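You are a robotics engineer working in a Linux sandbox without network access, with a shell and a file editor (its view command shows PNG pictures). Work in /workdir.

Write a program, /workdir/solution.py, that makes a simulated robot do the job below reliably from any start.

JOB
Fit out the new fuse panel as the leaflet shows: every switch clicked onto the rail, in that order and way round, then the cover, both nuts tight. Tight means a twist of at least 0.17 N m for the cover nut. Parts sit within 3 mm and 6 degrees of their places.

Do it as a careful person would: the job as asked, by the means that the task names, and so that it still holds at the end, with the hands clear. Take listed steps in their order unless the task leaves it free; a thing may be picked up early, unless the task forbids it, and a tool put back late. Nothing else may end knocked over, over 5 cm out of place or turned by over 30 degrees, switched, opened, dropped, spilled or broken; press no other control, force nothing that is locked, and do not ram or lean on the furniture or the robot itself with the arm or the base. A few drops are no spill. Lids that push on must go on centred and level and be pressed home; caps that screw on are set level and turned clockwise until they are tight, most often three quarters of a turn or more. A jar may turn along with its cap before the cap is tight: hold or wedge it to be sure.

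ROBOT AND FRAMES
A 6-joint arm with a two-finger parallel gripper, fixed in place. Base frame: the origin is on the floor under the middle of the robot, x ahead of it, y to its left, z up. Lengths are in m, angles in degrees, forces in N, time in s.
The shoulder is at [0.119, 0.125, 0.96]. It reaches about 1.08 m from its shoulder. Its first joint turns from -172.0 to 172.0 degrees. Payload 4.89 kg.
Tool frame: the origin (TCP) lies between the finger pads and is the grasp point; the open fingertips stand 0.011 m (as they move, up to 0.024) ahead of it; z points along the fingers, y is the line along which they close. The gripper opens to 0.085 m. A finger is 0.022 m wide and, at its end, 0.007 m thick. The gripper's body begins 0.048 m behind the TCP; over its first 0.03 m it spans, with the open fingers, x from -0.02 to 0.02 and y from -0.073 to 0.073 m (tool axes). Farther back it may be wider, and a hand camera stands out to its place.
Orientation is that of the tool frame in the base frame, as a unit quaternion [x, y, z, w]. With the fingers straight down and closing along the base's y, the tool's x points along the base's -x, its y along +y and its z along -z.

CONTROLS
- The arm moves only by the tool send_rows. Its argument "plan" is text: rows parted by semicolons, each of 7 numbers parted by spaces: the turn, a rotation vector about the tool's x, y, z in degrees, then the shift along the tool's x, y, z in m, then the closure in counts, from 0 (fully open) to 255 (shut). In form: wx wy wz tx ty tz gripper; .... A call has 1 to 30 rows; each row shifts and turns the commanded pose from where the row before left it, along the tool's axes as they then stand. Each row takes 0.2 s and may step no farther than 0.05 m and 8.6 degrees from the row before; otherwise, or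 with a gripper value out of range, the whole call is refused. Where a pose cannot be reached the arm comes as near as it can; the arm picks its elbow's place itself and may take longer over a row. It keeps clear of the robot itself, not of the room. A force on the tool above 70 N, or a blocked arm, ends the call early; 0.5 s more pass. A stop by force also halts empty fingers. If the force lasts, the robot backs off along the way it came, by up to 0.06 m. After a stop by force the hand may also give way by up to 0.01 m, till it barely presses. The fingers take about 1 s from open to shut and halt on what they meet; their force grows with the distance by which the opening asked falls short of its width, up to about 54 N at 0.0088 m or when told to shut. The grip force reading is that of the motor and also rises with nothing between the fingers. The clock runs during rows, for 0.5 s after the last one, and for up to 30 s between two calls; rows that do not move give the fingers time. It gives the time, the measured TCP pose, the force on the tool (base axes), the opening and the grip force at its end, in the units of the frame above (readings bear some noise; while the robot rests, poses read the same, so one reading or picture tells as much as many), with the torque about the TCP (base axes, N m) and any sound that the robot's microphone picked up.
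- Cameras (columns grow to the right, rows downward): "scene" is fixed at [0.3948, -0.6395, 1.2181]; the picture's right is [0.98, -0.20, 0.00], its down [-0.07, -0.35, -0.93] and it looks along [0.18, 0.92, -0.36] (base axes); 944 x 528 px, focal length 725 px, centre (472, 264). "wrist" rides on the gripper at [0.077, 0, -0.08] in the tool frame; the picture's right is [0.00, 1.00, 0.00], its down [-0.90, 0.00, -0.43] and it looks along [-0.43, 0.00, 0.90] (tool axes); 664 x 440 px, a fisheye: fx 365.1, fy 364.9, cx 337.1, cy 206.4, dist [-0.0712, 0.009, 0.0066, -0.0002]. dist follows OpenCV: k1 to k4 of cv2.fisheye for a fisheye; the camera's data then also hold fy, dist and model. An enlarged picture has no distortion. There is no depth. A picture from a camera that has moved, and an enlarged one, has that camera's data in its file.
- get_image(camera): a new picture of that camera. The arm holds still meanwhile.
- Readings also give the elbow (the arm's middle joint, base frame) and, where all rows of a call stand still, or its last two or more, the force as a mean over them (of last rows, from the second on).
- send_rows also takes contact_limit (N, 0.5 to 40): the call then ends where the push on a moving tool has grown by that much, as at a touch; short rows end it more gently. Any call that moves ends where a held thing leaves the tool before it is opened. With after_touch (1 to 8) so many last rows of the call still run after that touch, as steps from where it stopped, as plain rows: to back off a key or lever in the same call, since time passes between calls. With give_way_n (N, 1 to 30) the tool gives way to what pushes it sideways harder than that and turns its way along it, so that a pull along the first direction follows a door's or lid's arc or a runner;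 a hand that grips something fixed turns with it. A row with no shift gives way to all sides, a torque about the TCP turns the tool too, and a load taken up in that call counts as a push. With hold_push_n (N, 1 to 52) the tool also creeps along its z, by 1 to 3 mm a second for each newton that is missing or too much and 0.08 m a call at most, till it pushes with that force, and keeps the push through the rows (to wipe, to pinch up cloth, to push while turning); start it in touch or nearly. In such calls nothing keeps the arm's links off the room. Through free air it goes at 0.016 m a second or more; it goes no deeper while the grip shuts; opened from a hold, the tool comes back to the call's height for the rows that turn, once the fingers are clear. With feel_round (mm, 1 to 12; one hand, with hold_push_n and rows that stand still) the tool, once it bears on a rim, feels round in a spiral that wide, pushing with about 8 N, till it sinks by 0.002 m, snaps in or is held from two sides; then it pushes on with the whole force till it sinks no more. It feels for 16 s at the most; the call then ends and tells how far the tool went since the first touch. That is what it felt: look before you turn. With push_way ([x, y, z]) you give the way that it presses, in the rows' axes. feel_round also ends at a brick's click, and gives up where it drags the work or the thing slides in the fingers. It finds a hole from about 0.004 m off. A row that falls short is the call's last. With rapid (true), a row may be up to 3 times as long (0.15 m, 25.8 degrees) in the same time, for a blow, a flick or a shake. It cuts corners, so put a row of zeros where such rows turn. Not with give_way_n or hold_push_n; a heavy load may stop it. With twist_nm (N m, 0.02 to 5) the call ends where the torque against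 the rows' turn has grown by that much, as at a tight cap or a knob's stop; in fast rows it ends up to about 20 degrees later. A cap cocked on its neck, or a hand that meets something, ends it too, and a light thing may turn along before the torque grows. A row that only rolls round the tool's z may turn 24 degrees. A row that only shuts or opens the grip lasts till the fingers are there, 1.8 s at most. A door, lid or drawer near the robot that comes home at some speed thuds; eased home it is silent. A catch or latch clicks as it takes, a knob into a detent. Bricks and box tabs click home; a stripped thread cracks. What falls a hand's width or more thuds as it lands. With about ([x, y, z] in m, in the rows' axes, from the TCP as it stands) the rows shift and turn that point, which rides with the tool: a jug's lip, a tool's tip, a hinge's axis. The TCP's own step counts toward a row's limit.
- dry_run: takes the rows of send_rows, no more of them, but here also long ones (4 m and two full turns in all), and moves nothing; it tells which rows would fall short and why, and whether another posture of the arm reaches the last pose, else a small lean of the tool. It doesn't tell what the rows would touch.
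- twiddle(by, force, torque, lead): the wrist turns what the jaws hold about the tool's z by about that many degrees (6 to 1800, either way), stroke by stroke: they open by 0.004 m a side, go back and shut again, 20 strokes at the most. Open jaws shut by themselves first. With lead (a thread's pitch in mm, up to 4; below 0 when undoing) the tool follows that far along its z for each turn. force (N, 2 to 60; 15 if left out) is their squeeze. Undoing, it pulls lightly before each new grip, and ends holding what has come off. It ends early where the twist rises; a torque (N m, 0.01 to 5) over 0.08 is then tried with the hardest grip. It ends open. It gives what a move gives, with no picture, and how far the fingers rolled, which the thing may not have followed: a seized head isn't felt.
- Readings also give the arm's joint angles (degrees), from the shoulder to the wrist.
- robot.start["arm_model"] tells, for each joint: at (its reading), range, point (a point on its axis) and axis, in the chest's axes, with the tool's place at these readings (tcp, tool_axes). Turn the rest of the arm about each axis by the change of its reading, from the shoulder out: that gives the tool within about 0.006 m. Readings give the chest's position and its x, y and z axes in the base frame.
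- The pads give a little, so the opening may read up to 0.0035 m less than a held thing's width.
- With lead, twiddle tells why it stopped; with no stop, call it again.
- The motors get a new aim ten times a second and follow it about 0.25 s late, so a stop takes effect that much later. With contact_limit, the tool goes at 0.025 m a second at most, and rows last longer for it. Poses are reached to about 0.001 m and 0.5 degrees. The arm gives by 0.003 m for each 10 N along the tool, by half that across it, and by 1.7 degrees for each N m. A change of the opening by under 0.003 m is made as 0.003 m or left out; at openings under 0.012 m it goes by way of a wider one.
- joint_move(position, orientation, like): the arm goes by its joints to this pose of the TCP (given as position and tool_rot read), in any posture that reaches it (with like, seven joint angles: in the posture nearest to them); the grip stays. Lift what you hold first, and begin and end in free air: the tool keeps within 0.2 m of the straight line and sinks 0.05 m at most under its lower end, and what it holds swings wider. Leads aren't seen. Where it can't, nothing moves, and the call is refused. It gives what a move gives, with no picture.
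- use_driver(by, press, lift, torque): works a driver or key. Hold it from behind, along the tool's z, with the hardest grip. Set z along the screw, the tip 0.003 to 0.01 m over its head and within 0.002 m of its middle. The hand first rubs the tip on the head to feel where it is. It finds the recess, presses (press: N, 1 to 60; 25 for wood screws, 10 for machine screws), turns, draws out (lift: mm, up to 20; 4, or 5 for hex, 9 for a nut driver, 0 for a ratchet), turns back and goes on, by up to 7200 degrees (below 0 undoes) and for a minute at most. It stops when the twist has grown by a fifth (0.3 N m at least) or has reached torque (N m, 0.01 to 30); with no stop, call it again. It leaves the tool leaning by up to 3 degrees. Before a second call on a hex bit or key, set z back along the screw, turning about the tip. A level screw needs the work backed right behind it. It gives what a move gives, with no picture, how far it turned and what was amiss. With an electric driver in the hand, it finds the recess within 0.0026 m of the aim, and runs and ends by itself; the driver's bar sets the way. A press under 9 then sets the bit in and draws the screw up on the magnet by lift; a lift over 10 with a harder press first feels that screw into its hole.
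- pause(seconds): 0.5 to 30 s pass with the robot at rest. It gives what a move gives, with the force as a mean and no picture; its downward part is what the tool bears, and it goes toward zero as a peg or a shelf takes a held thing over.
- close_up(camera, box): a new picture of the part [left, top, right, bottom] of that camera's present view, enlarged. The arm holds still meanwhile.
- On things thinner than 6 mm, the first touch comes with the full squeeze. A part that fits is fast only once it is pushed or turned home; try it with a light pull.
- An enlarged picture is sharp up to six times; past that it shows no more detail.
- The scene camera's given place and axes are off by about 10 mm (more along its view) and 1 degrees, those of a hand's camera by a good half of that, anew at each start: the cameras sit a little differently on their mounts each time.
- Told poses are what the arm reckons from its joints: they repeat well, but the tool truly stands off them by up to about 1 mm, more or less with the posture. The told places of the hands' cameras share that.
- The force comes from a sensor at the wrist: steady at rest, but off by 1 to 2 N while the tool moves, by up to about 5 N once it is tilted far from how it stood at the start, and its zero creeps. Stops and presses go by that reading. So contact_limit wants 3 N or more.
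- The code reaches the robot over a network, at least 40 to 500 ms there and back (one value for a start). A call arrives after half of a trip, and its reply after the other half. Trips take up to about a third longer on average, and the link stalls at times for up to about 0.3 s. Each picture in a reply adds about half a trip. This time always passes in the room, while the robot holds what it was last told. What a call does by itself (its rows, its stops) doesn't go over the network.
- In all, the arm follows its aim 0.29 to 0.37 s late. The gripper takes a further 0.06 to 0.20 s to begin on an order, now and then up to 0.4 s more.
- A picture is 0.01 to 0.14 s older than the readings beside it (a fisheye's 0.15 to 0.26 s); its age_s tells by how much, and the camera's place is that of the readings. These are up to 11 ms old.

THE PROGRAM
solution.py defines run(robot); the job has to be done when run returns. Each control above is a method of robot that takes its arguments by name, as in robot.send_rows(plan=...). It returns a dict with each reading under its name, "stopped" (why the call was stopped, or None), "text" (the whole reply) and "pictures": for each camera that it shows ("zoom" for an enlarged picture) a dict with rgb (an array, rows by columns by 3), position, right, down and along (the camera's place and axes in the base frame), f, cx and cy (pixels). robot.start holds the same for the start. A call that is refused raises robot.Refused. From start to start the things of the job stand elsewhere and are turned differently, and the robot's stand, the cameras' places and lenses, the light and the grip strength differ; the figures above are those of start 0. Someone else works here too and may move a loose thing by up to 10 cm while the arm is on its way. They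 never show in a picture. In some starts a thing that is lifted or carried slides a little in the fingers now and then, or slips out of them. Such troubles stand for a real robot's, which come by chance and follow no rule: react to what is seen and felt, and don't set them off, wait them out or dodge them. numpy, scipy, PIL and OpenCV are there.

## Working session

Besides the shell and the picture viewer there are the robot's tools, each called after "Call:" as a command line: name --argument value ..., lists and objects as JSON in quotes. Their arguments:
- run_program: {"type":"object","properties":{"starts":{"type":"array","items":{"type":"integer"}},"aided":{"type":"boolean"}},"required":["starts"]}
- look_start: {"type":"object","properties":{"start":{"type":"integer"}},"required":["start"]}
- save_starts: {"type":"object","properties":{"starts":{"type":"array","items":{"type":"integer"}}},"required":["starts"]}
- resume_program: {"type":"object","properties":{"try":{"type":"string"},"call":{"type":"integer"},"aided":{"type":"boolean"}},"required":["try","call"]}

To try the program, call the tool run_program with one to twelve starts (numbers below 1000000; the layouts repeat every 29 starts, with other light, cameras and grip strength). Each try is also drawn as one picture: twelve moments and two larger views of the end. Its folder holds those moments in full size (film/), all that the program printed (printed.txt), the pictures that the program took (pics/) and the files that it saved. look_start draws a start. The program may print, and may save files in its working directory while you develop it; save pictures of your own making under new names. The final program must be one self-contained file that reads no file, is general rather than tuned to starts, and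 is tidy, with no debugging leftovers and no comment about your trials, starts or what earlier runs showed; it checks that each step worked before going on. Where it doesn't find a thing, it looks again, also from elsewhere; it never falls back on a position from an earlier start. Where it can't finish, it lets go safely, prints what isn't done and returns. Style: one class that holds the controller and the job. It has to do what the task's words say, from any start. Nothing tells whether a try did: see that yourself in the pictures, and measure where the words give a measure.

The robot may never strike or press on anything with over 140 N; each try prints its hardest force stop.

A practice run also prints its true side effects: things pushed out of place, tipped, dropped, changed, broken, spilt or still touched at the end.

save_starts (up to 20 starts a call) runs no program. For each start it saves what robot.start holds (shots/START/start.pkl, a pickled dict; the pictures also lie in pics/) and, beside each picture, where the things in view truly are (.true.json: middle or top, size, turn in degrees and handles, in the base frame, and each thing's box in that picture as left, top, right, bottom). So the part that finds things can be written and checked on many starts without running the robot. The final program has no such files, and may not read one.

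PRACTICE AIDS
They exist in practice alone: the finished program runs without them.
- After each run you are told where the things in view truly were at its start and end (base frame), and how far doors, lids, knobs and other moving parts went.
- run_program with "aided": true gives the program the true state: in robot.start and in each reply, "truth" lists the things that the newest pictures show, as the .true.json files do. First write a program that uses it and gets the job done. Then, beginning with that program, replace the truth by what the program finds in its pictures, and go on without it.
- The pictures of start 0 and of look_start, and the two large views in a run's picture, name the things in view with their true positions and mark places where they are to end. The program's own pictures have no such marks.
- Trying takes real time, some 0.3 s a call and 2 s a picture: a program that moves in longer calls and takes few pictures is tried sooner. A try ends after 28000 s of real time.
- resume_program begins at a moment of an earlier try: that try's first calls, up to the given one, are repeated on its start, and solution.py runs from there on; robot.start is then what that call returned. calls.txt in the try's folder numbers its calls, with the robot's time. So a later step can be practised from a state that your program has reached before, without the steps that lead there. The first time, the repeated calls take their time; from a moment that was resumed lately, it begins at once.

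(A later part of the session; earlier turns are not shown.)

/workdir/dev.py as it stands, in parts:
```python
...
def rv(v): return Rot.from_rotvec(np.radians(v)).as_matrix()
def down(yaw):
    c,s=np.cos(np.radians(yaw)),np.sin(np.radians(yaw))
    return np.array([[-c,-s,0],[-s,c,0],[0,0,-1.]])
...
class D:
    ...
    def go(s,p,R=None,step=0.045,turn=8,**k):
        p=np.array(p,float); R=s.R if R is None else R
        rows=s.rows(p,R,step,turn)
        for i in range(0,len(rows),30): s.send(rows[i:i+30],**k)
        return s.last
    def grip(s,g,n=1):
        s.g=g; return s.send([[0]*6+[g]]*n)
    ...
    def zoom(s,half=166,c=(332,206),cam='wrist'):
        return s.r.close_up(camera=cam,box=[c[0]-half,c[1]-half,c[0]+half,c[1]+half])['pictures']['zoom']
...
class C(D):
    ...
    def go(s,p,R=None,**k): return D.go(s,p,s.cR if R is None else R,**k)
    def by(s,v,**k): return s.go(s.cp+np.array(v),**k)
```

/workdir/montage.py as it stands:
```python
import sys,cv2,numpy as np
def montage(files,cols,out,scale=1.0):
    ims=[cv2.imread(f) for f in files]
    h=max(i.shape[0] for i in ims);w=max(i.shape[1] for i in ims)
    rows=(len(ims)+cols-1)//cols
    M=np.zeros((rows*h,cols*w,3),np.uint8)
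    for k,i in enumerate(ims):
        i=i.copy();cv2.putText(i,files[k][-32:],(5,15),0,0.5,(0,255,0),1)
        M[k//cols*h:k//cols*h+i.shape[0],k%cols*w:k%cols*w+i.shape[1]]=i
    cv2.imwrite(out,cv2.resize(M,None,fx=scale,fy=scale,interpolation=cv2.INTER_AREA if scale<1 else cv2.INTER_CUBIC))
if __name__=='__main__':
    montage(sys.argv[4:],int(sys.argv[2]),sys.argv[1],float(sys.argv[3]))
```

```bash
cd /workdir; R=$(ls -d runs/* | tail -1); cut -c1-220 $R/printed.txt | grep -v "^chest\|^elbow\|^joint"
```

```text
gripped t 8.7 p [0.3516, 0.2805, 0.8096] F [0.3, 0.5, 0.8] M [-0.08, 0.04, 0.04] w 0.0448 42.1 | None ['mean force: [-0.15, -0.36, 0.93]']
above t 12.7 box [-38.5  -0.3 228.4] cmd [-38.5   0.  228.4] F [ 0.6 -0.1 -1. ] M [0.01 0.05 0.01] 0.0448 None [] []
low t 14.8 box [-38.6   0.3  99.9] cmd [-38.5   0.  100.4] F [ 0.1 -0.4 -0.8] M [0.06 0.01 0.03] 0.0448 None [] []
hover t 15.8 box [-42.1   0.2  96.1] cmd [-41.5   0.   96.4] F [ 0.9 -0.3 -0.9] M [0.03 0.14 0.01] 0.0448 None [] []
0 t 17.0 box [-41.8   0.4  95.5] cmd [-41.5   0.   95.4] F [ 0.6 -0.2 -1.2] M [0.03 0.11 0.02] 0.0448 None [] []
1 t 17.9 box [-41.8   0.2  93.7] cmd [-41.5   0.   94.4] F [ 0.7 -0.3 -1. ] M [0.03 0.11 0.03] 0.0448 None [] []
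2 t 18.9 box [-41.8   0.2  93.2] cmd [-41.5   0.   93.4] F [ 0.9 -0.1 -1.1] M [0.01 0.13 0.03] 0.0448 None [] []
3 t 19.9 box [-41.6   0.3  91.9] cmd [-41.5   0.   92.4] F [ 0.9 -0.3 -1.2] M [0.04 0.13 0.03] 0.0448 None [] []
4 t 20.9 box [-41.5   0.2  91.4] cmd [-41.5   0.   91.4] F [ 0.8 -0.2 -1.1] M [0.01 0.11 0.03] 0.0448 None [] []
5 t 21.9 box [-41.7   0.3  90.2] cmd [-41.5   0.   90.4] F [ 0.9 -0.2 -1. ] M [0.01 0.12 0.01] 0.0448 None [] []
6 t 23.0 box [-41.5   0.1  89.3] cmd [-41.5   0.   89.4] F [ 0.6 -0.2 -1.1] M [0.02 0.08 0.01] 0.0448 None [] []
7 t 24.0 box [-41.6   0.3  88. ] cmd [-41.5   0.   88.4] F [ 0.5  0.1 -0.9] M [-0.01  0.05  0.02] 0.0448 None [] []
8 t 25.0 box [-41.6   0.3  87.5] cmd [-41.5   0.   87.4] F [ 0.4  0.  -1. ] M [0.01 0.06 0.03] 0.0448 None [] []
9 t 26.0 box [-41.5   0.2  87.4] cmd [-41.5   0.   86.4] F [ 0.5 -0.6  2.3] M [0.02 0.09 0.03] 0.0448 None [] []
10 t 27.0 box [-41.4   0.2  87.4] cmd [-41.5   0.   85.4] F [ 0.4 -1.6  4.7] M [0.08 0.16 0.04] 0.0448 None [] []
11 t 28.1 box [-41.4   0.1  87.4] cmd [-41.5   0.   84.4] F [ 0.4 -1.9  7. ] M [0.02 0.18 0.05] 0.0448 None [] []
12 t 29.1 box [-41.3   0.   87.3] cmd [-41.5   0.   83.4] F [-0.8 -1.8  9.1] M [0.06 0.16 0.07] 0.0448 None [] []
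13 t 30.1 box [-41.3   0.   87.3] cmd [-41.5   0.   82.4] F [ 0.3 -1.   9.6] M [-0.16  0.18  0.04] 0.0448 None [] []
14 t 31.1 box [-41.2   0.1  87.3] cmd [-41.5   0.   81.4] F [-1.6 -4.2 15.6] M [-0.02  0.18  0.01] 0.0448 None [] []
15 t 32.1 box [-41.2   0.1  87.3] cmd [-41.5   0.   80.4] F [-0.6 -4.5 16.9] M [ 0.07  0.18 -0.01] 0.0448 None [] []
16 t 33.1 box [-41.2   0.2  87.3] cmd [-41.5   0.   79.4] F [-2.  -5.2 19.1] M [0.05 0.21 0.  ] 0.0448 None [] []
17 t 34.1 box [-41.1   0.2  87.3] cmd [-41.5   0.   78.4] F [-1.7 -6.3 20.8] M [0.11 0.23 0.07] 0.0448 None [] []
18 t 35.1 box [-41.1   0.2  87.3] cmd [-41.5   0.   77.4] F [-0.1 -3.4 23.6] M [-0.6   0.4   0.05] 0.0448 None [] []
19 t 36.1 box [-41.    0.3  87.3] cmd [-41.5   0.   76.4] F [-1.7 -2.4 22.5] M [-0.45  0.21  0.06] 0.0448 None [] []
20 t 37.1 box [-40.9   0.4  87.3] cmd [-41.5   0.   75.4] F [-1.2 -5.  29. ] M [-0.52  0.07  0.05] 0.0448 None [] []
21 t 38.0 box [-40.7   0.6  87.4] cmd [-41.5   0.   74.4] F [-3.3 -5.3 33.3] M [0.02 0.21 0.01] 0.0448 None [] []
22 t 39.0 box [-40.7   0.6  87.3] cmd [-41.5   0.   73.4] F [ 1.4 -1.  26.4] M [-0.32  0.29  0.04] 0.0448 None [] []
23 t 40.0 box [-40.7   0.7  87.3] cmd [-41.5   0.   72.4] F [-1.2 -1.2 30.2] M [-0.49  0.    0.07] 0.0448 None [] []
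24 t 41.0 box [-40.6   0.7  87.3] cmd [-41.5   0.   71.4] F [-3.5 -4.6 35.8] M [-0.02  0.14  0.06] 0.0448 None [] []
25 t 42.0 box [-40.6   0.7  87.3] cmd [-41.5   0.   70.4] F [-2.2 -9.2 41.2] M [-0.22  0.54  0.11] 0.0448 None [] []
time: 42.0
position: [0.6222, 0.2552, 0.8273]
tool_rot: [0.923, -0.386, 0.002, 0.001]
ft_force: [-8.1, -4.9, 41.2]
moment: [0.23, 0.54, 0.11]
grip_width: 0.0448
finger_force: 43.0
back t 43.2 box [-41.5  -0.3  87.4] cmd [-41.5   0.   88.4] F [ 0.1 -0.4 -0.7] M [0.06 0.01 0.02] 0.0448 None [] []
pull t 44.2 box [-41.4  -0.3  91.6] cmd [-41.5   0.   92.4] F [ 0.3 -0.3 -1.4] M [0.05 0.02 0.  ] 0.0448 None [] []
open t 46.6 box [-41.6   0.   88.2] cmd [-41.5   0.   88.4] F [ 0.4 -0.1  0.1] M [-0.01  0.04  0.02] 0.0654 None [] ['mean force']
gripped t 56.9 p [0.314, 0.4215, 0.8094] F [0.2, -0.3, 0.1] M [0.03, 0.07, 0.02] w 0.0448 42.6 | None ['mean force: [0.23, -0.29, 0.33]']
above t 61.2 box [-20.6   0.4 227.8] cmd [-20.3   0.  228.4] F [ 0.6 -0.1 -1.1] M [-0.01  0.06  0.02] 0.0448 None [] []
low t 63.5 box [-21.2   0.7  99.4] cmd [-20.3   0.  100.4] F [ 0.3 -0.3 -1.1] M [0.01 0.04 0.01] 0.0448 None [] []
hover t 64.4 box [-23.8   0.1  95.8] cmd [-23.3  -0.   96.4] F [ 0.4 -0.1 -0.2] M [0.02 0.05 0.02] 0.0448 None [] []
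0 t 65.6 box [-23.8  -0.   94.9] cmd [-23.3  -0.   95.4] F [ 0.4  0.1 -0.2] M [-0.01  0.04  0.01] 0.0448 None [] []
1 t 66.6 box [-23.7  -0.   93.5] cmd [-23.3  -0.   94.4] F [ 0.4  0.  -0.5] M [-0.01  0.04  0.02] 0.0448 None [] []
2 t 67.5 box [-23.6   0.1  93. ] cmd [-23.3  -0.   93.4] F [ 0.5  0.1 -0.3] M [-0.02  0.05  0.01] 0.0448 None [] []
3 t 68.5 box [-23.9   0.3  91.5] cmd [-23.3  -0.   92.4] F [ 0.3  0.1 -1. ] M [-0.01  0.04  0.01] 0.0448 None [] []
4 t 69.5 box [-23.8  -0.   90.2] cmd [-23.3  -0.   91.4] F [ 0.4 -0.2 -1.2] M [0.04 0.04 0.03] 0.0448 None [] []
5 t 70.5 box [-23.8  -0.   89.7] cmd [-23.3  -0.   90.4] F [ 0.4  0.  -1.3] M [0.01 0.06 0.03] 0.0448 None [] []
6 t 71.5 box [-23.9   0.2  88.3] cmd [-23.3  -0.   89.4] F [ 0.6 -0.6 -0.8] M [0.07 0.07 0.03] 0.0448 None [] []
7 t 72.5 box [-23.8   0.3  87.8] cmd [-23.3  -0.   88.4] F [ 0.6 -0.6 -1. ] M [0.06 0.06 0.04] 0.0448 None [] []
8 t 73.5 box [-23.9   0.2  87.5] cmd [-23.3  -0.   87.4] F [ 0.3 -0.4  2.2] M [0.02 0.05 0.04] 0.0448 None [] []
9 t 74.5 box [-23.9   0.2  87.5] cmd [-23.3  -0.   86.4] F [ 0.7 -0.3  4.5] M [-0.03  0.16  0.05] 0.0448 None [] []
10 t 75.5 box [-23.8   0.3  87.5] cmd [-23.3  -0.   85.4] F [-0.3 -1.9  7.7] M [-0.04  0.08  0.03] 0.0448 None [] []
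11 t 76.5 box [-23.8   0.3  87.5] cmd [-23.3  -0.   84.4] F [-1.2 -3.5 10.9] M [0.07 0.09 0.03] 0.0448 None [] []
12 t 77.5 box [-23.8   0.3  87.5] cmd [-23.3  -0.   83.4] F [-1.4 -3.5 13.3] M [-0.07  0.03  0.03] 0.0448 None [] []
13 t 78.5 box [-23.8   0.3  87.5] cmd [-23.3  -0.   82.4] F [-1.2 -4.6 14.9] M [0.08 0.18 0.02] 0.0448 None [] []
14 t 79.5 box [-23.7   0.3  87.5] cmd [-23.3  -0.   81.4] F [-0.7 -1.  14.8] M [-0.28  0.13  0.04] 0.0448 None [] []
15 t 80.5 box [-23.7   0.3  87.5] cmd [-23.3  -0.   80.4] F [-0.2  0.2 13.9] M [-0.35  0.01  0.04] 0.0448 None [] []
16 t 81.5 box [-23.6   0.3  87.5] cmd [-23.3  -0.   79.4] F [-2.6 -4.3 20.2] M [0.02 0.19 0.03] 0.0448 None [] []
17 t 82.5 box [-23.6   0.4  87.4] cmd [-23.3  -0.   78.4] F [-3.  -4.1 21.9] M [0.15 0.21 0.04] 0.0448 None [] []
18 t 83.5 box [-23.5   0.5  87.4] cmd [-23.3  -0.   77.4] F [-2.9 -6.4 24.7] M [-0.02  0.22  0.  ] 0.0448 None [] []
19 t 84.5 box [-23.5   0.5  87.4] cmd [-23.3  -0.   76.4] F [-0.4 -5.8 26.2] M [0.11 0.41 0.  ] 0.0448 None [] []
20 t 85.5 box [-23.2   0.6  87.6] cmd [-23.3  -0.   75.4] F [ 0.7 -5.4 29.3] M [-0.3   0.31  0.05] 0.0448 None [] []
21 t 86.5 box [-23.1   0.7  87.5] cmd [-23.3  -0.   74.4] F [-0.8 -7.1 30.2] M [0.1  0.4  0.03] 0.0448 None [] []
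22 t 87.5 box [-23.1   0.7  87.5] cmd [-23.3  -0.   73.4] F [-0.4 -4.7 31.9] M [-0.85  0.51  0.02] 0.0448 None [] []
23 t 88.5 box [-23.    0.7  87.4] cmd [-23.3  -0.   72.4] F [-1.1 -0.4 30.1] M [-0.52  0.09  0.08] 0.0448 None [] []
24 t 89.5 box [-22.9   0.8  87.4] cmd [-23.3  -0.   71.4] F [-1.9 -0.1 31.9] M [-0.58  0.04  0.05] 0.0448 None [] []
25 t 90.5 box [-22.9   0.8  87.4] cmd [-23.3  -0.   70.4] F [-1.5 -6.1 39.6] M [-1.07  0.52  0.1 ] 0.0448 None [] []
time: 90.5
position: [0.6346, 0.2426, 0.8274]
tool_rot: [0.923, -0.385, 0.002, 0.0]
ft_force: [-5.4, -3.2, 39.6]
moment: [-0.38, 1.13, 0.1]
grip_width: 0.0448
finger_force: 42.9
back t 91.6 box [-23.6  -0.1  87.3] cmd [-23.3  -0.   88.4] F [ 0.4  0.3 -1.4] M [0.01 0.06 0.01] 0.0448 None [] []
pull t 92.6 box [-23.6   0.1  91.6] cmd [-23.3  -0.   92.4] F [ 0.4 -0.6 -1.6] M [0.06 0.05 0.  ] 0.0448 None [] []
open t 95.0 box [-23.5   0.1  87.2] cmd [-23.3  -0.   88.4] F [ 0.3 -0.1  0. ] M [0.01 0.05 0.02] 0.0654 None [] ['mean force']
gripped t 105.0 p [0.4109, 0.3871, 0.8092] F [0.0, -0.2, 0.4] M [0.03, -0.03, 0.0] w 0.0452 42.6 | None ['mean force: [-0.25, -0.22, 0.3]']
above t 109.0 box [ 15.6   1.9 228.2] cmd [ 16.1   1.5 228.4] F [-0.6 -0.3 -1.2] M [ 0.02 -0.08 -0.01] 0.0452 None [] []
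low t 111.2 box [ 15.3   2.  100. ] cmd [ 16.1   1.5 100.4] F [ 0.2 -0.2 -0.9] M [0.02 0.02 0.02] 0.0452 None [] []
hover t 112.2 box [12.1  2.  96.1] cmd [13.1  1.5 96.4] F [ 0.  -0.1 -1.2] M [0.01 0.   0.02] 0.0452 None [] []
0 t 113.3 box [12.6  1.8 94.5] cmd [13.1  1.5 95.4] F [-0.1 -0.4 -1.1] M [ 0.04 -0.01  0.03] 0.0452 None [] []
1 t 114.3 box [12.6  1.8 94.1] cmd [13.1  1.5 94.4] F [ 0.   0.  -0.8] M [0.   0.   0.02] 0.0452 None [] []
2 t 115.3 box [12.5  1.7 92.7] cmd [13.1  1.5 93.4] F [-0.2 -0.5 -1.4] M [ 0.06 -0.02  0.  ] 0.0452 None [] []
3 t 116.3 box [12.5  1.7 92.2] cmd [13.1  1.5 92.4] F [ 0.  -0.3 -1.4] M [0.04 0.01 0.02] 0.0452 None [] []
4 t 117.3 box [12.5  1.9 91. ] cmd [13.1  1.5 91.4] F [-0.1 -0.8 -0.5] M [-0.01  0.01  0.01] 0.0452 None [] []
5 t 118.3 box [12.4  1.5 90.5] cmd [13.1  1.5 90.4] F [-0.1 -1.3  1.4] M [-0.13  0.03  0.03] 0.0452 None [] []
6 t 119.3 box [12.4  1.1 89. ] cmd [13.1  1.5 89.4] F [ 0.1 -1.9 -0.4] M [-0.03  0.07  0.03] 0.0452 None [] []
7 t 120.3 box [12.6  1.7 88. ] cmd [13.1  1.5 88.4] F [ 0.3 -4.   0.1] M [-0.16  0.07  0.06] 0.0452 None [] []
8 t 121.5 box [12.6  1.4 87.4] cmd [13.1  1.5 87.4] F [ 0.4 -2.5  0.2] M [-0.01  0.07  0.05] 0.0452 None [] []
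9 t 122.5 box [12.6  1.6 87.4] cmd [13.1  1.5 86.4] F [-0.1 -5.4  2.8] M [-0.05  0.08  0.07] 0.0452 None [] []
10 t 123.5 box [12.5  1.6 87.4] cmd [13.1  1.5 85.4] F [ 1.2 -4.2  4.5] M [-0.08  0.11  0.06] 0.0452 None [] []
11 t 124.5 box [12.7  1.5 87.4] cmd [13.1  1.5 84.4] F [ 1.3 -4.5  6.4] M [0.03 0.14 0.03] 0.0452 None [] []
12 t 125.5 box [12.6  1.6 87.4] cmd [13.1  1.5 83.4] F [ 1.3 -5.6  9.1] M [0.03 0.15 0.05] 0.0452 None [] []
13 t 126.5 box [12.7  1.5 87.4] cmd [13.1  1.5 82.4] F [ 1.  -5.7 10.9] M [-0.    0.17  0.07] 0.0452 None [] []
14 t 127.5 box [12.8  1.6 87.4] cmd [13.1  1.5 81.4] F [ 1.  -6.4 13.5] M [-0.12  0.22  0.05] 0.0452 None [] []
15 t 128.5 box [12.7  1.5 87.3] cmd [13.1  1.5 80.4] F [ 0.6 -7.6 16.3] M [-0.    0.24  0.06] 0.0452 None [] []
16 t 129.5 box [12.7  1.5 87.3] cmd [13.1  1.5 79.4] F [-0.9 -8.4 19.4] M [-0.12  0.24  0.13] 0.0452 None [] []
17 t 130.5 box [12.8  1.5 87.3] cmd [13.1  1.5 78.4] F [ 0.8 -7.9 19.5] M [-0.08  0.3   0.11] 0.0452 None [] []
18 t 131.5 box [12.7  1.5 87.3] cmd [13.1  1.5 77.4] F [ 0.4 -8.3 22. ] M [-0.08  0.42  0.09] 0.0452 None [] []
19 t 132.5 box [12.9  1.5 87.3] cmd [13.1  1.5 76.4] F [ -1.7 -10.   26.3] M [-0.15  0.27  0.14] 0.0452 None [] []
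20 t 133.5 box [12.7  1.5 87.3] cmd [13.1  1.5 75.4] F [ 0.  -9.4 26.7] M [-0.19  0.42  0.12] 0.0452 None [] []
21 t 134.5 box [12.9  1.5 87.3] cmd [13.1  1.5 74.4] F [ 0.7 -9.3 27.5] M [-0.2   0.42  0.16] 0.0452 None [] []
22 t 135.5 box [12.9  1.5 87.3] cmd [13.1  1.5 73.4] F [-3.2 -8.9 32.9] M [-0.79  0.23  0.03] 0.0452 None [] []
23 t 136.5 box [12.9  1.5 87.3] cmd [13.1  1.5 72.4] F [ -2.  -11.1  33.7] M [-0.19  0.51  0.1 ] 0.0452 None [] []
24 t 137.5 box [12.9  1.5 87.3] cmd [13.1  1.5 71.4] F [-3.4 -9.9 33.4] M [0.11 0.11 0.23] 0.0452 None [] []
25 t 138.5 box [12.9  1.5 87.3] cmd [13.1  1.5 70.4] F [ -3.2 -12.3  39.2] M [-0.33  0.65  0.12] 0.0452 None [] []
time: 138.5
position: [0.6602, 0.2176, 0.8273]
tool_rot: [0.923, -0.386, 0.001, 0.0]
ft_force: [-11.0, -6.3, 39.2]
moment: [0.23, 0.69, 0.12]
grip_width: 0.0452
finger_force: 42.9
back t 139.7 box [12.2  1.7 87.4] cmd [13.1  1.5 88.4] F [ 0.9 -2.2 -1.6] M [-0.09  0.03  0.04] 0.0452 None [] []
pull t 140.7 box [12.6  1.7 91.8] cmd [13.1  1.5 92.4] F [ 0.6 -0.4 -0.9] M [0.01 0.11 0.01] 0.0452 None [] []
open t 143.1 box [11.8  2.2 88.3] cmd [13.1  1.5 88.4] F [ 0.6 -0.5 -0.1] M [0.07 0.07 0.02] 0.0654 None [] ['mean force']
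gripped t 155.4 p [0.4646, 0.5642, 0.8095] F [0.1, -0.5, -0.4] M [0.09, 0.02, 0.02] w 0.0452 42.5 | None ['mean force: [-0.13, -0.76, -0.16]']
above t 159.9 box [ 5.180e+01 -1.000e-01  2.283e+02] cmd [ 52.5  -0.  228.4] F [-0.1  0.3 -1.2] M [-0.07 -0.    0.  ] 0.0452 None [] []
low t 162.1 box [ 52.3   0.4 100.2] cmd [ 52.5  -0.  100.4] F [ 0.4 -0.8 -1.5] M [0.09 0.06 0.05] 0.0452 None [] []
hover t 163.1 box [48.7  0.1 95.8] cmd [49.5  0.  96.4] F [ 0.5 -0.6 -1. ] M [0.07 0.1  0.02] 0.0452 None [] []
0 t 164.3 box [48.7 -0.  95.4] cmd [49.5  0.  95.4] F [ 0.6 -0.5 -1. ] M [0.06 0.11 0.01] 0.0452 None [] []
1 t 165.3 box [48.8  0.3 93.6] cmd [49.5  0.  94.4] F [ 0.4 -0.3 -0.7] M [0.02 0.06 0.03] 0.0452 None [] []
2 t 166.3 box [48.8  0.3 93.3] cmd [49.5  0.  93.4] F [ 0.4 -0.8 -0.6] M [0.09 0.06 0.03] 0.0452 None [] []
3 t 167.3 box [48.7  0.3 91.8] cmd [49.5  0.  92.4] F [ 0.4 -0.4 -0.5] M [0.04 0.07 0.02] 0.0452 None [] []
4 t 168.3 box [48.7  0.3 91.1] cmd [49.5  0.  91.4] F [ 0.6 -0.3 -0.4] M [0.11 0.09 0.02] 0.0452 None [] []
5 t 169.3 box [49.   0.8 90. ] cmd [49.5  0.  90.4] F [ 0.2  0.6 -0.3] M [0.18 0.02 0.  ] 0.0452 None [] []
6 t 170.3 box [49.   0.8 88.4] cmd [49.5  0.  89.4] F [ 0.2 -0.1 -1.1] M [0.16 0.03 0.  ] 0.0448 None [] []
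7 t 171.2 box [48.9  0.9 88.4] cmd [49.5  0.  88.4] F [ 0.3 -0.1 -1. ] M [0.13 0.04 0.  ] 0.0448 None [] []
8 t 172.2 box [48.8  0.9 87.5] cmd [49.5  0.  87.4] F [ 0.  -0.6 -0.1] M [0.11 0.04 0.  ] 0.0448 None [] []
9 t 173.2 box [48.7  0.8 87.5] cmd [49.5  0.  86.4] F [-0.1 -1.   2.1] M [0.1  0.04 0.  ] 0.0448 None [] []
10 t 174.2 box [48.7  0.8 87.4] cmd [49.5  0.  85.4] F [-0.3 -1.3  4.8] M [0.06 0.08 0.01] 0.0448 None [] []
11 t 175.2 box [48.8  0.8 87.4] cmd [49.5  0.  84.4] F [-0.9 -2.2  7. ] M [0.11 0.08 0.01] 0.0448 None [] []
12 t 176.2 box [48.8  0.8 87.4] cmd [49.5  0.  83.4] F [-1.  -2.7  9.3] M [0.12 0.12 0.02] 0.0448 None [] []
13 t 177.2 box [48.8  0.8 87.4] cmd [49.5  0.  82.4] F [-1.5 -3.3 11.4] M [0.1  0.12 0.02] 0.0448 None [] []
14 t 178.2 box [48.8  0.8 87.4] cmd [49.5  0.  81.4] F [-2.3 -3.5 14. ] M [0.08 0.16 0.01] 0.0448 None [] []
15 t 179.2 box [48.8  0.8 87.4] cmd [49.5  0.  80.4] F [-2.1 -1.6 13.9] M [-0.15  0.08  0.04] 0.0448 None [] []
16 t 180.2 box [48.9  0.8 87.4] cmd [49.5  0.  79.4] F [-2.4 -4.9 18.7] M [0.06 0.13 0.01] 0.0448 None [] []
17 t 181.2 box [48.9  0.8 87.4] cmd [49.5  0.  78.4] F [-2.7 -2.4 18.1] M [0.11 0.16 0.08] 0.0448 None [] []
18 t 182.3 box [48.9  0.9 87.4] cmd [49.5  0.  77.4] F [-2.5 -6.2 23.1] M [0.07 0.38 0.03] 0.0448 None [] []
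19 t 183.3 box [49.   1.  87.4] cmd [49.5  0.  76.4] F [-0.2 -5.3 24.8] M [0.13 0.31 0.02] 0.0448 None [] []
20 t 184.3 box [49.1  1.  87.4] cmd [49.5  0.  75.4] F [ 0.3 -5.4 25.9] M [0.07 0.37 0.02] 0.0448 None [] []
21 t 185.3 box [49.1  1.  87.3] cmd [49.5  0.  74.4] F [ 0.8 -1.9 25.1] M [-0.38  0.34  0.07] 0.0448 None [] []
22 t 186.3 box [49.3  1.  87.3] cmd [49.5  0.  73.4] F [-2.5 -3.8 30.2] M [-0.62  0.16  0.01] 0.0448 None [] []
23 t 187.3 box [49.3  1.  87.3] cmd [49.5  0.  72.4] F [-0.  -3.6 30.7] M [-0.6   0.3   0.02] 0.0448 None [] []
24 t 188.3 box [49.3  1.  87.2] cmd [49.5  0.  71.4] F [-0.5 -2.3 30.3] M [-0.39  0.03  0.08] 0.0448 None [] []
25 t 189.3 box [49.7  1.1 87.1] cmd [49.5  0.  70.4] F [-4.6 -4.4 38.2] M [0.07 0.26 0.04] 0.0448 None [] []
time: 189.3
position: [0.6857, 0.191, 0.8271]
tool_rot: [0.922, -0.388, 0.002, 0.001]
ft_force: [-6.4, 0.2, 38.2]
moment: [0.23, 0.13, 0.04]
grip_width: 0.0448
finger_force: 42.5
back t 190.5 box [48.9  1.  87.5] cmd [49.5  0.  88.4] F [ 0.6  0.7 -1.5] M [0.13 0.04 0.02] 0.0448 None [] []
pull t 191.5 box [48.5  0.6 91.4] cmd [49.5  0.  92.4] F [-0.1 -0.5 -1.8] M [0.08 0.01 0.01] 0.0448 None [] []
side t 193.5 box [49.3  0.7 87.4] cmd [50.5 -0.  88.4] F [-0.5  0.8 -1.1] M [0.3  0.09 0.04] 0.0448 None [] []
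side t 194.5 box [50.9  0.8 88.1] cmd [51.5 -0.  88.4] F [-0.5  0.1 -1.8] M [ 0.23 -0.01  0.01] 0.0448 None [] []
side t 195.4 box [51.5  0.6 87.9] cmd [52.5 -0.  88.4] F [-0.6  1.3 -1. ] M [0.25 0.08 0.05] 0.0448 None [] []
side t 196.4 box [52.7  0.8 87.3] cmd [53.5 -0.  88.4] F [-0.4  0.8 -0.9] M [0.15 0.02 0.04] 0.0448 None [] []
open t 197.8 box [52.7  0.9 87.3] cmd [53.5 -0.  88.4] F [ 0.1 -0.5  0. ] M [0.05 0.01 0.02] 0.0654 None [] ['mean force']
```

```bash
cd /workdir; cat > solution.py <<'E'
import sys; sys.path.insert(0,'/workdir')
from dev import *
B=np.array([0.6501,0.2257,0.740]); RB=rv([0,0,-45.56])
def rel(d,tag):
    l=d.last; print(tag,'t',l['time'],'box',((d.p-B)@RB*1000).round(1),'cmdz',((d.cp-B)@RB*1000).round(1)[2],'F',(np.array(l['ft_force'])@RB).round(1),l['stopped'] or '',[(k,l[k]) for k in l if k not in robot0],[x for x in l['text'].split('\n') if x.split(':')[0] not in l])
def run(robot):
    global robot0; robot0=set(robot.start)|{"joints allow a turn about the tool's z of",'mean force','truth'}
    d=C(robot)
    for S,yaw,slot,dy in (([0.3506,0.2845,0.74],-70.7,10,0),([0.4107,0.3905,0.74],-82.5,5,0),([0.3138,0.4255,0.74],-84.5,2,0)):
        d.g=60
        S=np.array(S); RS=rv([0,0,yaw]); R=down(yaw+180)
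        p=S+RS@[0.004,0,0.047+0.002+0.021]
        d.go(p+[0,0,0.15],R); d.go(p+[0,0,0.01]); d.go(p,step=0.005)
        d.grip(255)
        d.go(p+[0,0,0.16])
        R=down(-45.56+180)
        p=B+RB@[0.0182*(slot-6.5)+0.004,dy,0.0184+0.070]
        d.go(p+[0,0,0.14],R)
        d.go(p+[0,0,0.008]); rel(d,'hover')
        if d.last['grip_width']<0.03: continue
        d.go(p,step=0.003); rel(d,'seat')
        for i in range(9):
            d.by([0,0,-0.003],step=0.001); rel(d,i)
            if d.last['ft_force'][2]>52 or 'click' in d.last['text']: break
        d.zoom(200)
        d.go(p); rel(d,'back')
        d.by([0,0,0.003]); rel(d,'pull'); d.go(p)
        d.grip(60); rel(d,'open'); d.by([0,0,0.14]); print([t for t in d.zoom(200) and robot.get_image(camera='wrist')['truth'] if t['centre'][2]>0.79])
E
```

```text
(no output)
```

Call:
run_program --starts '[2]' --aided true

```text
start 2: the program ran to its end; ended at 84 s after 56 calls; force stops 1, the hardest at 72 N; side effects: none; picture: runs/008_start2/film.png
truly, at the start (base frame, m): fuse panel cover middle [0.547, 0.071, 0.749], turned -37.0 degrees; main switch middle [0.908, 0.14, 0.758], turned -142.0 degrees; earth trip switch middle [0.57, 0.476, 0.758], turned -140.0 degrees; grey breaker middle [0.411, 0.391, 0.779], turned -82.0 degrees; grey breaker middle [1.007, 0.025, 0.779], turned -19.0 degrees; blue breaker middle [0.718, -0.038, 0.779], turned -61.0 degrees; blue breaker middle [0.464, 0.568, 0.779], turned -64.0 degrees; orange breaker middle [0.783, -0.07, 0.779], turned -43.0 degrees; green breaker middle [0.351, 0.285, 0.779], turned -70.0 degrees; yellow breaker middle [0.314, 0.426, 0.779], turned -84.0 degrees; green breaker middle [0.88, 0.027, 0.779],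 turned -68.0 degrees; cover nut middle [0.513, 0.413, 0.747], turned -2.0 degrees; cover nut middle [0.919, -0.084, 0.747], turned -97.0 degrees
truly, at the end (base frame, m): fuse panel cover middle [0.547, 0.071, 0.749], turned -37.0 degrees; main switch middle [0.908, 0.14, 0.758], turned -142.0 degrees; earth trip switch middle [0.57, 0.476, 0.758], turned -140.0 degrees; grey breaker middle [0.422, 0.394, 0.779], turned -79.0 degrees; grey breaker middle [1.007, 0.025, 0.779], turned -19.0 degrees; blue breaker middle [0.718, -0.038, 0.779], turned -61.0 degrees; blue breaker middle [0.464, 0.568, 0.779], turned -64.0 degrees; orange breaker middle [0.783, -0.07, 0.779], turned -43.0 degrees; green breaker middle [0.696, 0.181, 0.796], turned -46.0 degrees; yellow breaker middle [0.592, 0.285, 0.796], turned -46.0 degrees; green breaker middle [0.88, 0.027, 0.779], turned -68.0 degrees; cover nut middle [0.513, 0.413, 0.747], turned -2.0 degrees; cover nut middle [0.919, -0.084, 0.747], turned -97.0 degrees; fuse panel leaflet middle [0.804, 0.476, 0.873], turned -48.0 degrees
 1.3 87.4] cmdz 91.4 F [ 4.   3.6 -4. ]  [] []
open t 33.8 box [68.2  1.4 87.4] cmdz 88.4 F [ 0.5 -0.1 -0.2]  [] []
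[{'name': 'green breaker', 'centre': [0.696, 0.181, 0.796], 'size': [0.018, 0.083, 0.077], 'yaw': -46.0, 'tilt': 0, 'foot_top_z': [0.758, 0.835]}, {'name': 'fuse panel leaflet', 'centre': [0.804, 0.476, 0.873], 'size': [0.42, 0.193, 0.265], 'yaw': -48.0, 'tilt': 0, 'foot_top_z': [0.74, 1.005]}]
hover t 48.7 box [-23.4  -0.3  96.6] cmdz 96.4 F [ 0.6 -0.2  0.6]  [] []
hover t 61.6 box [-78.5  -0.2  96.4] cmdz 96.4 F [ 0.4  0.2 -1. ]  [] []
seat t 63.0 box [-77.9  -0.1  93.7] cmdz 88.4 F [-0.3 -1.7 10.9]  [] []
0 t 64.6 box [-77.6  -0.1  93.6] cmdz 85.4 F [-0.3 -3.3 18.7]  [] []
1 t 66.2 box [-77.6   0.   93.6] cmdz 82.4 F [ 0.7 -3.6 27.4]  [] []
2 t 67.8 box [-76.9  -0.   93.3] cmdz 79.4 F [-1.7 -7.7 35.2]  [] []
3 t 69.4 box [-77.    0.   93.1] cmdz 76.4 F [-2.1 -7.2 38.8]  [] []
4 t 71.0 box [-77.   0.  93.] cmdz 73.4 F [-4.  -8.9 47.3]  [] []
5 t 72.6 box [-76.3   0.3  87.1] cmdz 87.1 F [-1.2 -1.9  1.4] stopped in row 4: the force on the tool passed its limit at 72 N (the readings are from after the stop); the commanded pose is now the measured one [('stops so far', '1, the hardest at 72 N'), ('stopped in row 4', 'the force on the tool passed its limit at 72 N (the readings are from after the stop); the commanded pose is now the measured one')] []
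6 t 74.2 box [-76.4   0.2  87.1] cmdz 84.1 F [-1.5 -3.2 10.3]  [('stops so far', '1, the hardest at 72 N')] []
7 t 75.8 box [-76.3   0.2  87.1] cmdz 81.1 F [-1.8 -1.4 14.2]  [('stops so far', '1, the hardest at 72 N')] []
8 t 77.4 box [-76.2   0.2  87.1] cmdz 78.1 F [-2.3 -8.1 25. ]  [('stops so far', '1, the hardest at 72 N')] []
back t 78.5 box [-77.5   0.1  87.2] cmdz 88.4 F [ 1.1 -0.3  0.4]  [('stops so far', '1, the hardest at 72 N')] []
pull t 79.5 box [-77.8   0.1  89.8] cmdz 91.4 F [ 0.4 -0.3 -1.2]  [('stops so far', '1, the hardest at 72 N')] []
open t 81.9 box [-77.9   0.2  87. ] cmdz 88.4 F [0.9 0.5 0. ]  [('stops so far', '1, the hardest at 72 N')] []
[{'name': 'green breaker', 'centre': [0.696, 0.181, 0.796], 'size': [0.018, 0.083, 0.077], 'yaw': -46.0, 'tilt': 0, 'foot_top_z': [0.758, 0.835]}, {'name': 'yellow breaker', 'centre': [0.592, 0.285, 0.796], 'size': [0.018, 0.083, 0.077], 'yaw': -46.0, 'tilt': 0, 'foot_top_z': [0.758, 0.835]}, {'name': 'fuse panel leaflet', 'centre': [0.804, 0.476, 0.873], 'size': [0.42, 0.193, 0.265], 'yaw': -48.0, 'tilt': 0, 'foot_top_z': [0.74, 1.005]}]
```

```bash
cd /workdir; R=$(ls -d runs/* | tail -1); cut -c1-250 $R/printed.txt | head -32
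```

```text
hover t 14.2 box [67.9  0.5 96.2] cmdz 96.4 F [ 0.4  0.3 -0.9]  [] []
seat t 15.7 box [67.9  0.8 89.2] cmdz 88.4 F [1.6 1.4 3.5]  [] []
0 t 17.3 box [67.9  0.8 89.1] cmdz 85.4 F [ 1.3  0.7 10. ]  [] []
1 t 18.9 box [67.9  0.8 89. ] cmdz 82.4 F [ 0.8 -0.1 15.7]  [] []
2 t 20.4 box [68.2  1.  88. ] cmdz 79.4 F [ 1.4  0.2 19.6]  [('heard', 'snap')] []
3 t 22.0 box [68.3  1.1 88. ] cmdz 76.4 F [-0.4 -2.4 28.4]  [] []
4 t 23.6 box [68.3  1.1 88. ] cmdz 73.4 F [-2.  -3.5 34.9]  [] []
5 t 25.2 box [68.3  1.1 88. ] cmdz 70.4 F [-2.9 -4.8 41.6]  [] []
6 t 26.8 box [68.3  1.1 87.9] cmdz 67.4 F [-4.2 -6.8 47.6]  [] []
7 t 28.4 box [68.2  1.4 87.4] cmdz 64.4 F [-5.2 -7.5 54. ]  [] []
back t 29.6 box [68.2  1.4 87.4] cmdz 88.4 F [2.8 2.1 2.4]  [] []
pull t 30.6 box [68.1  1.3 87.4] cmdz 91.4 F [ 4.   3.6 -4. ]  [] []
open t 33.8 box [68.2  1.4 87.4] cmdz 88.4 F [ 0.5 -0.1 -0.2]  [] []
[{'name': 'green breaker', 'centre': [0.696, 0.181, 0.796], 'size': [0.018, 0.083, 0.077], 'yaw': -46.0, 'tilt': 0, 'foot_top_z': [0.758, 0.835]}, {'name': 'fuse panel leaflet', 'centre': [0.804, 0.476, 0.873], 'size': [0.42, 0.193, 0.265], 'yaw': -4
hover t 48.7 box [-23.4  -0.3  96.6] cmdz 96.4 F [ 0.6 -0.2  0.6]  [] []
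hover t 61.6 box [-78.5  -0.2  96.4] cmdz 96.4 F [ 0.4  0.2 -1. ]  [] []
seat t 63.0 box [-77.9  -0.1  93.7] cmdz 88.4 F [-0.3 -1.7 10.9]  [] []
0 t 64.6 box [-77.6  -0.1  93.6] cmdz 85.4 F [-0.3 -3.3 18.7]  [] []
1 t 66.2 box [-77.6   0.   93.6] cmdz 82.4 F [ 0.7 -3.6 27.4]  [] []
2 t 67.8 box [-76.9  -0.   93.3] cmdz 79.4 F [-1.7 -7.7 35.2]  [] []
3 t 69.4 box [-77.    0.   93.1] cmdz 76.4 F [-2.1 -7.2 38.8]  [] []
4 t 71.0 box [-77.   0.  93.] cmdz 73.4 F [-4.  -8.9 47.3]  [] []
5 t 72.6 box [-76.3   0.3  87.1] cmdz 87.1 F [-1.2 -1.9  1.4] stopped in row 4: the force on the tool passed its limit at 72 N (the readings are from after the stop); the commanded pose is now the measured one [('stops so far', '1, the hardest at 72 
6 t 74.2 box [-76.4   0.2  87.1] cmdz 84.1 F [-1.5 -3.2 10.3]  [('stops so far', '1, the hardest at 72 N')] []
7 t 75.8 box [-76.3   0.2  87.1] cmdz 81.1 F [-1.8 -1.4 14.2]  [('stops so far', '1, the hardest at 72 N')] []
8 t 77.4 box [-76.2   0.2  87.1] cmdz 78.1 F [-2.3 -8.1 25. ]  [('stops so far', '1, the hardest at 72 N')] []
back t 78.5 box [-77.5   0.1  87.2] cmdz 88.4 F [ 1.1 -0.3  0.4]  [('stops so far', '1, the hardest at 72 N')] []
pull t 79.5 box [-77.8   0.1  89.8] cmdz 91.4 F [ 0.4 -0.3 -1.2]  [('stops so far', '1, the hardest at 72 N')] []
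open t 81.9 box [-77.9   0.2  87. ] cmdz 88.4 F [0.9 0.5 0. ]  [('stops so far', '1, the hardest at 72 N')] []
[{'name': 'green breaker', 'centre': [0.696, 0.181, 0.796], 'size': [0.018, 0.083, 0.077], 'yaw': -46.0, 'tilt': 0, 'foot_top_z': [0.758, 0.835]}, {'name': 'yellow breaker', 'centre': [0.592, 0.285, 0.796], 'size': [0.018, 0.083, 0.077], 'yaw': -46.0
```

```bash
cd /workdir; cat > solution.py <<'E'
import sys; sys.path.insert(0,'/workdir')
from dev import *
B=np.array([0.6501,0.2257,0.740]); RB=rv([0,0,-45.56])
def rel(d,tag):
    l=d.last; print(tag,'t',l['time'],'box',((d.p-B)@RB*1000).round(1),'cmdz',((d.cp-B)@RB*1000).round(1)[2],'F',(np.array(l['ft_force'])@RB).round(1),'M',(np.array(l['moment'])@RB).round(2),l['grip_width'],l['stopped'] or '',[(k,l[k]) for k in l if k not in robot0 and 'stopped' not in k],[x for x in l['text'].split('\n') if x.split(':')[0] not in l])
def run(robot):
    global robot0; robot0=set(robot.start)|{"joints allow a turn about the tool's z of",'mean force','truth'}
    d=C(robot)
    d.g=160
    S=np.array([0.5467,0.071,0.74]); RS=rv([0,0,-38]); R=down(-38+180)
    p=S+RS@[0,0.046,0.029]
    d.go(p+[0,0,0.15],R); d.go(p+[0,0,0.01]); d.go(p,step=0.005); d.zoom(200)
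    d.grip(255); rel(d,'grip'); d.zoom(200)
    d.go(p+[0,0,0.12]); rel(d,'lift'); d.zoom(200); robot.close_up(camera='wrist',box=[40,0,624,440])
    R=down(-45.56+180)
    p=B+RB@[0,0.0468,0.067+0.029]
    d.go(p+[0,0,0.05],R); d.go(p+[0,0,0.022]); rel(d,'hover'); d.zoom(200); robot.close_up(camera='wrist',box=[40,0,624,440])
    d.go(p-[0,0,0.002],step=0.002,contact_limit=4); rel(d,'down')
    robot.close_up(camera='wrist',box=[40,0,624,440])
    d.grip(185); rel(d,'open'); d.by([0,0,0.12]); d.zoom(200)
    d.g=130
    S=np.array([0.5127,0.4128,0.74]); R=down(45)
    p=S+[0,0,0.0255]
    d.go(p+[0,0,0.2],R); d.go(p+[0,0,0.05]); d.zoom(100,(332,200)); d.go(p+[0,0,0.01]); d.go(p,step=0.005); d.zoom(100,(332,250))
    d.grip(255); rel(d,'grip')
    d.go(p+[0,0,0.12]); rel(d,'lift'); d.zoom(100,(332,250))
    p=B+RB@[-0.135,0.0008,0.070+0.0255]
    d.go(p+[0,0,0.06],down(-45.56));d.go(p+[0,0,0.018]); rel(d,'hover'); d.zoom(100,(332,250))
    d.go(p-[0,0,0.002],step=0.001,contact_limit=3); rel(d,'down'); d.zoom(100,(332,250))
    for i in range(4):
        d.last=robot.twiddle(by=360,force=20,torque=0.25,lead=1.0); rel(d,'tw'); d.zoom(100,(332,250))
        print([t for t in robot.get_image(camera='wrist')['truth'] if t['centre'][2]>0.79 and 'leaf' not in t['name']])
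    print(d.last['text'])
E
```

```text
(no output)
```

Call:
run_program --starts '[2]' --aided true

```text
start 2: the program ran to its end; ended at 209 s after 44 calls; force stops 0; side effects: none; picture: runs/009_start2/film.png
truly, at the start (base frame, m): fuse panel cover middle [0.547, 0.071, 0.749], turned -37.0 degrees; main switch middle [0.908, 0.14, 0.758], turned -142.0 degrees; earth trip switch middle [0.57, 0.476, 0.758], turned -140.0 degrees; grey breaker middle [0.411, 0.391, 0.779], turned -82.0 degrees; grey breaker middle [1.007, 0.025, 0.779], turned -19.0 degrees; blue breaker middle [0.718, -0.038, 0.779], turned -61.0 degrees; blue breaker middle [0.464, 0.568, 0.779], turned -64.0 degrees; orange breaker middle [0.783, -0.07, 0.779], turned -43.0 degrees; green breaker middle [0.351, 0.285, 0.779], turned -70.0 degrees; yellow breaker middle [0.314, 0.426, 0.779], turned -84.0 degrees; green breaker middle [0.88, 0.027, 0.779], turned -68.0 degrees; cover nut middle [0.513, 0.413, 0.747], turned -2.0 degrees; cover nut middle [0.919, -0.084, 0.747], turned -97.0 degrees
truly, at the end (base frame, m): fuse panel cover middle [0.651, 0.227, 0.815], turned -45.0 degrees; main switch middle [0.908, 0.14, 0.758], turned -142.0 degrees; earth trip switch middle [0.57, 0.476, 0.758], turned -140.0 degrees; grey breaker middle [0.411, 0.391, 0.779], turned -82.0 degrees; grey breaker middle [1.007, 0.025, 0.779], turned -19.0 degrees; blue breaker middle [0.718, -0.038, 0.779], turned -61.0 degrees; blue breaker middle [0.464, 0.568, 0.779], turned -64.0 degrees; orange breaker middle [0.783, -0.07, 0.779], turned -43.0 degrees; green breaker middle [0.351, 0.285, 0.779], turned -70.0 degrees; yellow breaker middle [0.314,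 0.426, 0.779], turned -84.0 degrees; green breaker middle [0.88, 0.027, 0.779], turned -68.0 degrees; cover nut middle [0.576, 0.342, 0.816], turned 90.0 degrees; cover nut middle [0.919, -0.084, 0.747], turned -97.0 degrees; fuse panel leaflet middle [0.804, 0.476, 0.873], turned -48.0 degrees
 row 6: the force on the tool changed by as much as was asked; the commanded pose now lies on the row's line, as far along as the tool got [] []
tw t 58.8 box [-134.7    2.   106.4] cmdz 109.5 F [ 0.1 -0.6 -0.2] M [0.06 0.01 0.02] 0.0042 the grip shut on nothing [('fingers rolled', 90.0), ('strokes', 2)] []
[{'name': 'fuse panel cover', 'centre': [0.651, 0.227, 0.815], 'size': [0.31, 0.14, 0.019], 'yaw': -45.0, 'tilt': 0, 'foot_top_z': [0.806, 0.825]}, {'name': 'cover nut', 'centre': [0.576, 0.342, 0.816], 'size': [0.024, 0.024, 0.014], 'yaw': 90.0, 'tilt': 180, 'foot_top_z': [0.809, 0.823]}]
tw t 100.3 box [-134.4   -1.5  105.2] cmdz 109.5 F [ 0.4 -0.2 -0.4] M [0.04 0.06 0.  ] 0.0099 the twist at the wrist rose to the torque asked for [('fingers rolled', 128.0), ('strokes', 4)] []
[{'name': 'fuse panel cover', 'centre': [0.651, 0.227, 0.815], 'size': [0.31, 0.14, 0.019], 'yaw': -45.0, 'tilt': 0, 'foot_top_z': [0.806, 0.825]}, {'name': 'cover nut', 'centre': [0.576, 0.342, 0.816], 'size': [0.024, 0.024, 0.014], 'yaw': 90.0, 'tilt': 180, 'foot_top_z': [0.809, 0.823]}]
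tw t 133.4 box [-134.5   -1.2  105.5] cmdz 109.5 F [ 0.6 -0.3 -0.4] M [0.04 0.09 0.01] 0.011  [('fingers rolled', 360.0), ('strokes', 3)] []
[{'name': 'fuse panel cover', 'centre': [0.651, 0.227, 0.815], 'size': [0.31, 0.14, 0.019], 'yaw': -45.0, 'tilt': 0, 'foot_top_z': [0.806, 0.825]}, {'name': 'cover nut', 'centre': [0.576, 0.342, 0.816], 'size': [0.024, 0.024, 0.014], 'yaw': 90.0, 'tilt': 180, 'foot_top_z': [0.809, 0.823]}]
tw t 209.1 box [-134.9   -1.   105.5] cmdz 109.5 F [ 0.4 -0.7 -0.1] M [0.1  0.09 0.03] 0.011 the twist at the wrist rose to the torque asked for [('fingers rolled', 337.0), ('strokes', 7)] []
[{'name': 'fuse panel cover', 'centre': [0.651, 0.227, 0.815], 'size': [0.31, 0.14, 0.019], 'yaw': -45.0, 'tilt': 0, 'foot_top_z': [0.806, 0.825]}, {'name': 'cover nut', 'centre': [0.576, 0.342, 0.816], 'size': [0.024, 0.024, 0.014], 'yaw': 90.0, 'tilt': 180, 'foot_top_z': [0.809, 0.823]}]
time: 209.1
position: [0.5549, 0.3213, 0.8455]
tool_rot: [-0.478, 0.878, 0.005, 0.007]
ft_force: [-0.2, -0.8, -0.1]
mean force: [-0.18, -0.63, -0.3]
moment: [0.13, -0.01, 0.03]
grip_width: 0.011
finger_force: 0.1
joint angles: [19.6, 24.7, 0.0, 106.8, 132.2, 89.3, -37.6]
elbow: [0.2249, 0.0661, 1.346]
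chest position: [-0.0, -0.0002, 0.9601]
chest axes: [[1.0, 0.0, 0.0], [0.0, 1.0, 0.0], [0.0, 0.0, 1.0]]
fingers rolled: 337.0
strokes: 7
stopped: the twist at the wrist rose to the torque asked for
```

```bash
cd /workdir; R=$(ls -d runs/* | tail -1); cut -c1-550 $R/printed.txt | head -14; F=($(ls $R/pics/*zoom.png)); python3 montage.py tmp/m1.png 5 0.6 ${F[@]:0:15}
```

```text
grip t 9.2 box [  32.  -136.6   29.1] cmdz 29.0 F [ 0.6 -0.3  0.1] M [0.13 0.13 0.  ] 0.016  [] []
lift t 10.7 box [  31.5 -136.9  149.2] cmdz 149.0 F [ 1.2  0.4 -1.8] M [-0.03  0.16 -0.02] 0.016  [] []
hover t 13.8 box [-1.000e-01  4.700e+01  1.186e+02] cmdz 118.0 F [ 0.4 -0.1 -1.2] M [0.06 0.08 0.03] 0.016  [] []
down t 17.7 box [ 0.  47.3 95.6] cmdz 95.6 F [ 0.8 -0.1 -0.2] M [ 0.08 -0.06  0.04] 0.016 stopped in row 13: the force on the tool changed by as much as was asked; the commanded pose now lies on the row's line, as far along as the tool got [] []
open t 19.0 box [-0.  47.2 95.6] cmdz 95.6 F [ 0.7 -0.4  0.2] M [0.06 0.11 0.02] 0.0232  [] []
grip t 29.6 box [-230.    34.7   25.7] cmdz 25.5 F [0.4 0.1 0.4] M [-0.05  0.05  0.03] 0.0232  [] []
lift t 31.1 box [-229.7   33.8  145.2] cmdz 145.5 F [ 0.8 -0.1 -0.7] M [-0.01  0.12 -0.01] 0.0232  [] []
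hover t 35.4 box [-134.7    1.2  113.1] cmdz 113.5 F [ 0.6  0.2 -0.2] M [-0.03  0.07  0.04] 0.0232  [] []
down t 37.6 box [-134.7    1.3  109.5] cmdz 109.5 F [1.  0.6 0.2] M [-0.06  0.13  0.02] 0.0232 stopped in row 6: the force on the tool changed by as much as was asked; the commanded pose now lies on the row's line, as far along as the tool got [] []
tw t 58.8 box [-134.7    2.   106.4] cmdz 109.5 F [ 0.1 -0.6 -0.2] M [0.06 0.01 0.02] 0.0042 the grip shut on nothing [('fingers rolled', 90.0), ('strokes', 2)] []
[{'name': 'fuse panel cover', 'centre': [0.651, 0.227, 0.815], 'size': [0.31, 0.14, 0.019], 'yaw': -45.0, 'tilt': 0, 'foot_top_z': [0.806, 0.825]}, {'name': 'cover nut', 'centre': [0.576, 0.342, 0.816], 'size': [0.024, 0.024, 0.014], 'yaw': 90.0, 'tilt': 180, 'foot_top_z': [0.809, 0.823]}]
tw t 100.3 box [-134.4   -1.5  105.2] cmdz 109.5 F [ 0.4 -0.2 -0.4] M [0.04 0.06 0.  ] 0.0099 the twist at the wrist rose to the torque asked for [('fingers rolled', 128.0), ('strokes', 4)] []
[{'name': 'fuse panel cover', 'centre': [0.651, 0.227, 0.815], 'size': [0.31, 0.14, 0.019], 'yaw': -45.0, 'tilt': 0, 'foot_top_z': [0.806, 0.825]}, {'name': 'cover nut', 'centre': [0.576, 0.342, 0.816], 'size': [0.024, 0.024, 0.014], 'yaw': 90.0, 'tilt': 180, 'foot_top_z': [0.809, 0.823]}]
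tw t 133.4 box [-134.5   -1.2  105.5] cmdz 109.5 F [ 0.6 -0.3 -0.4] M [0.04 0.09 0.01] 0.011  [('fingers rolled', 360.0), ('strokes', 3)] []
```

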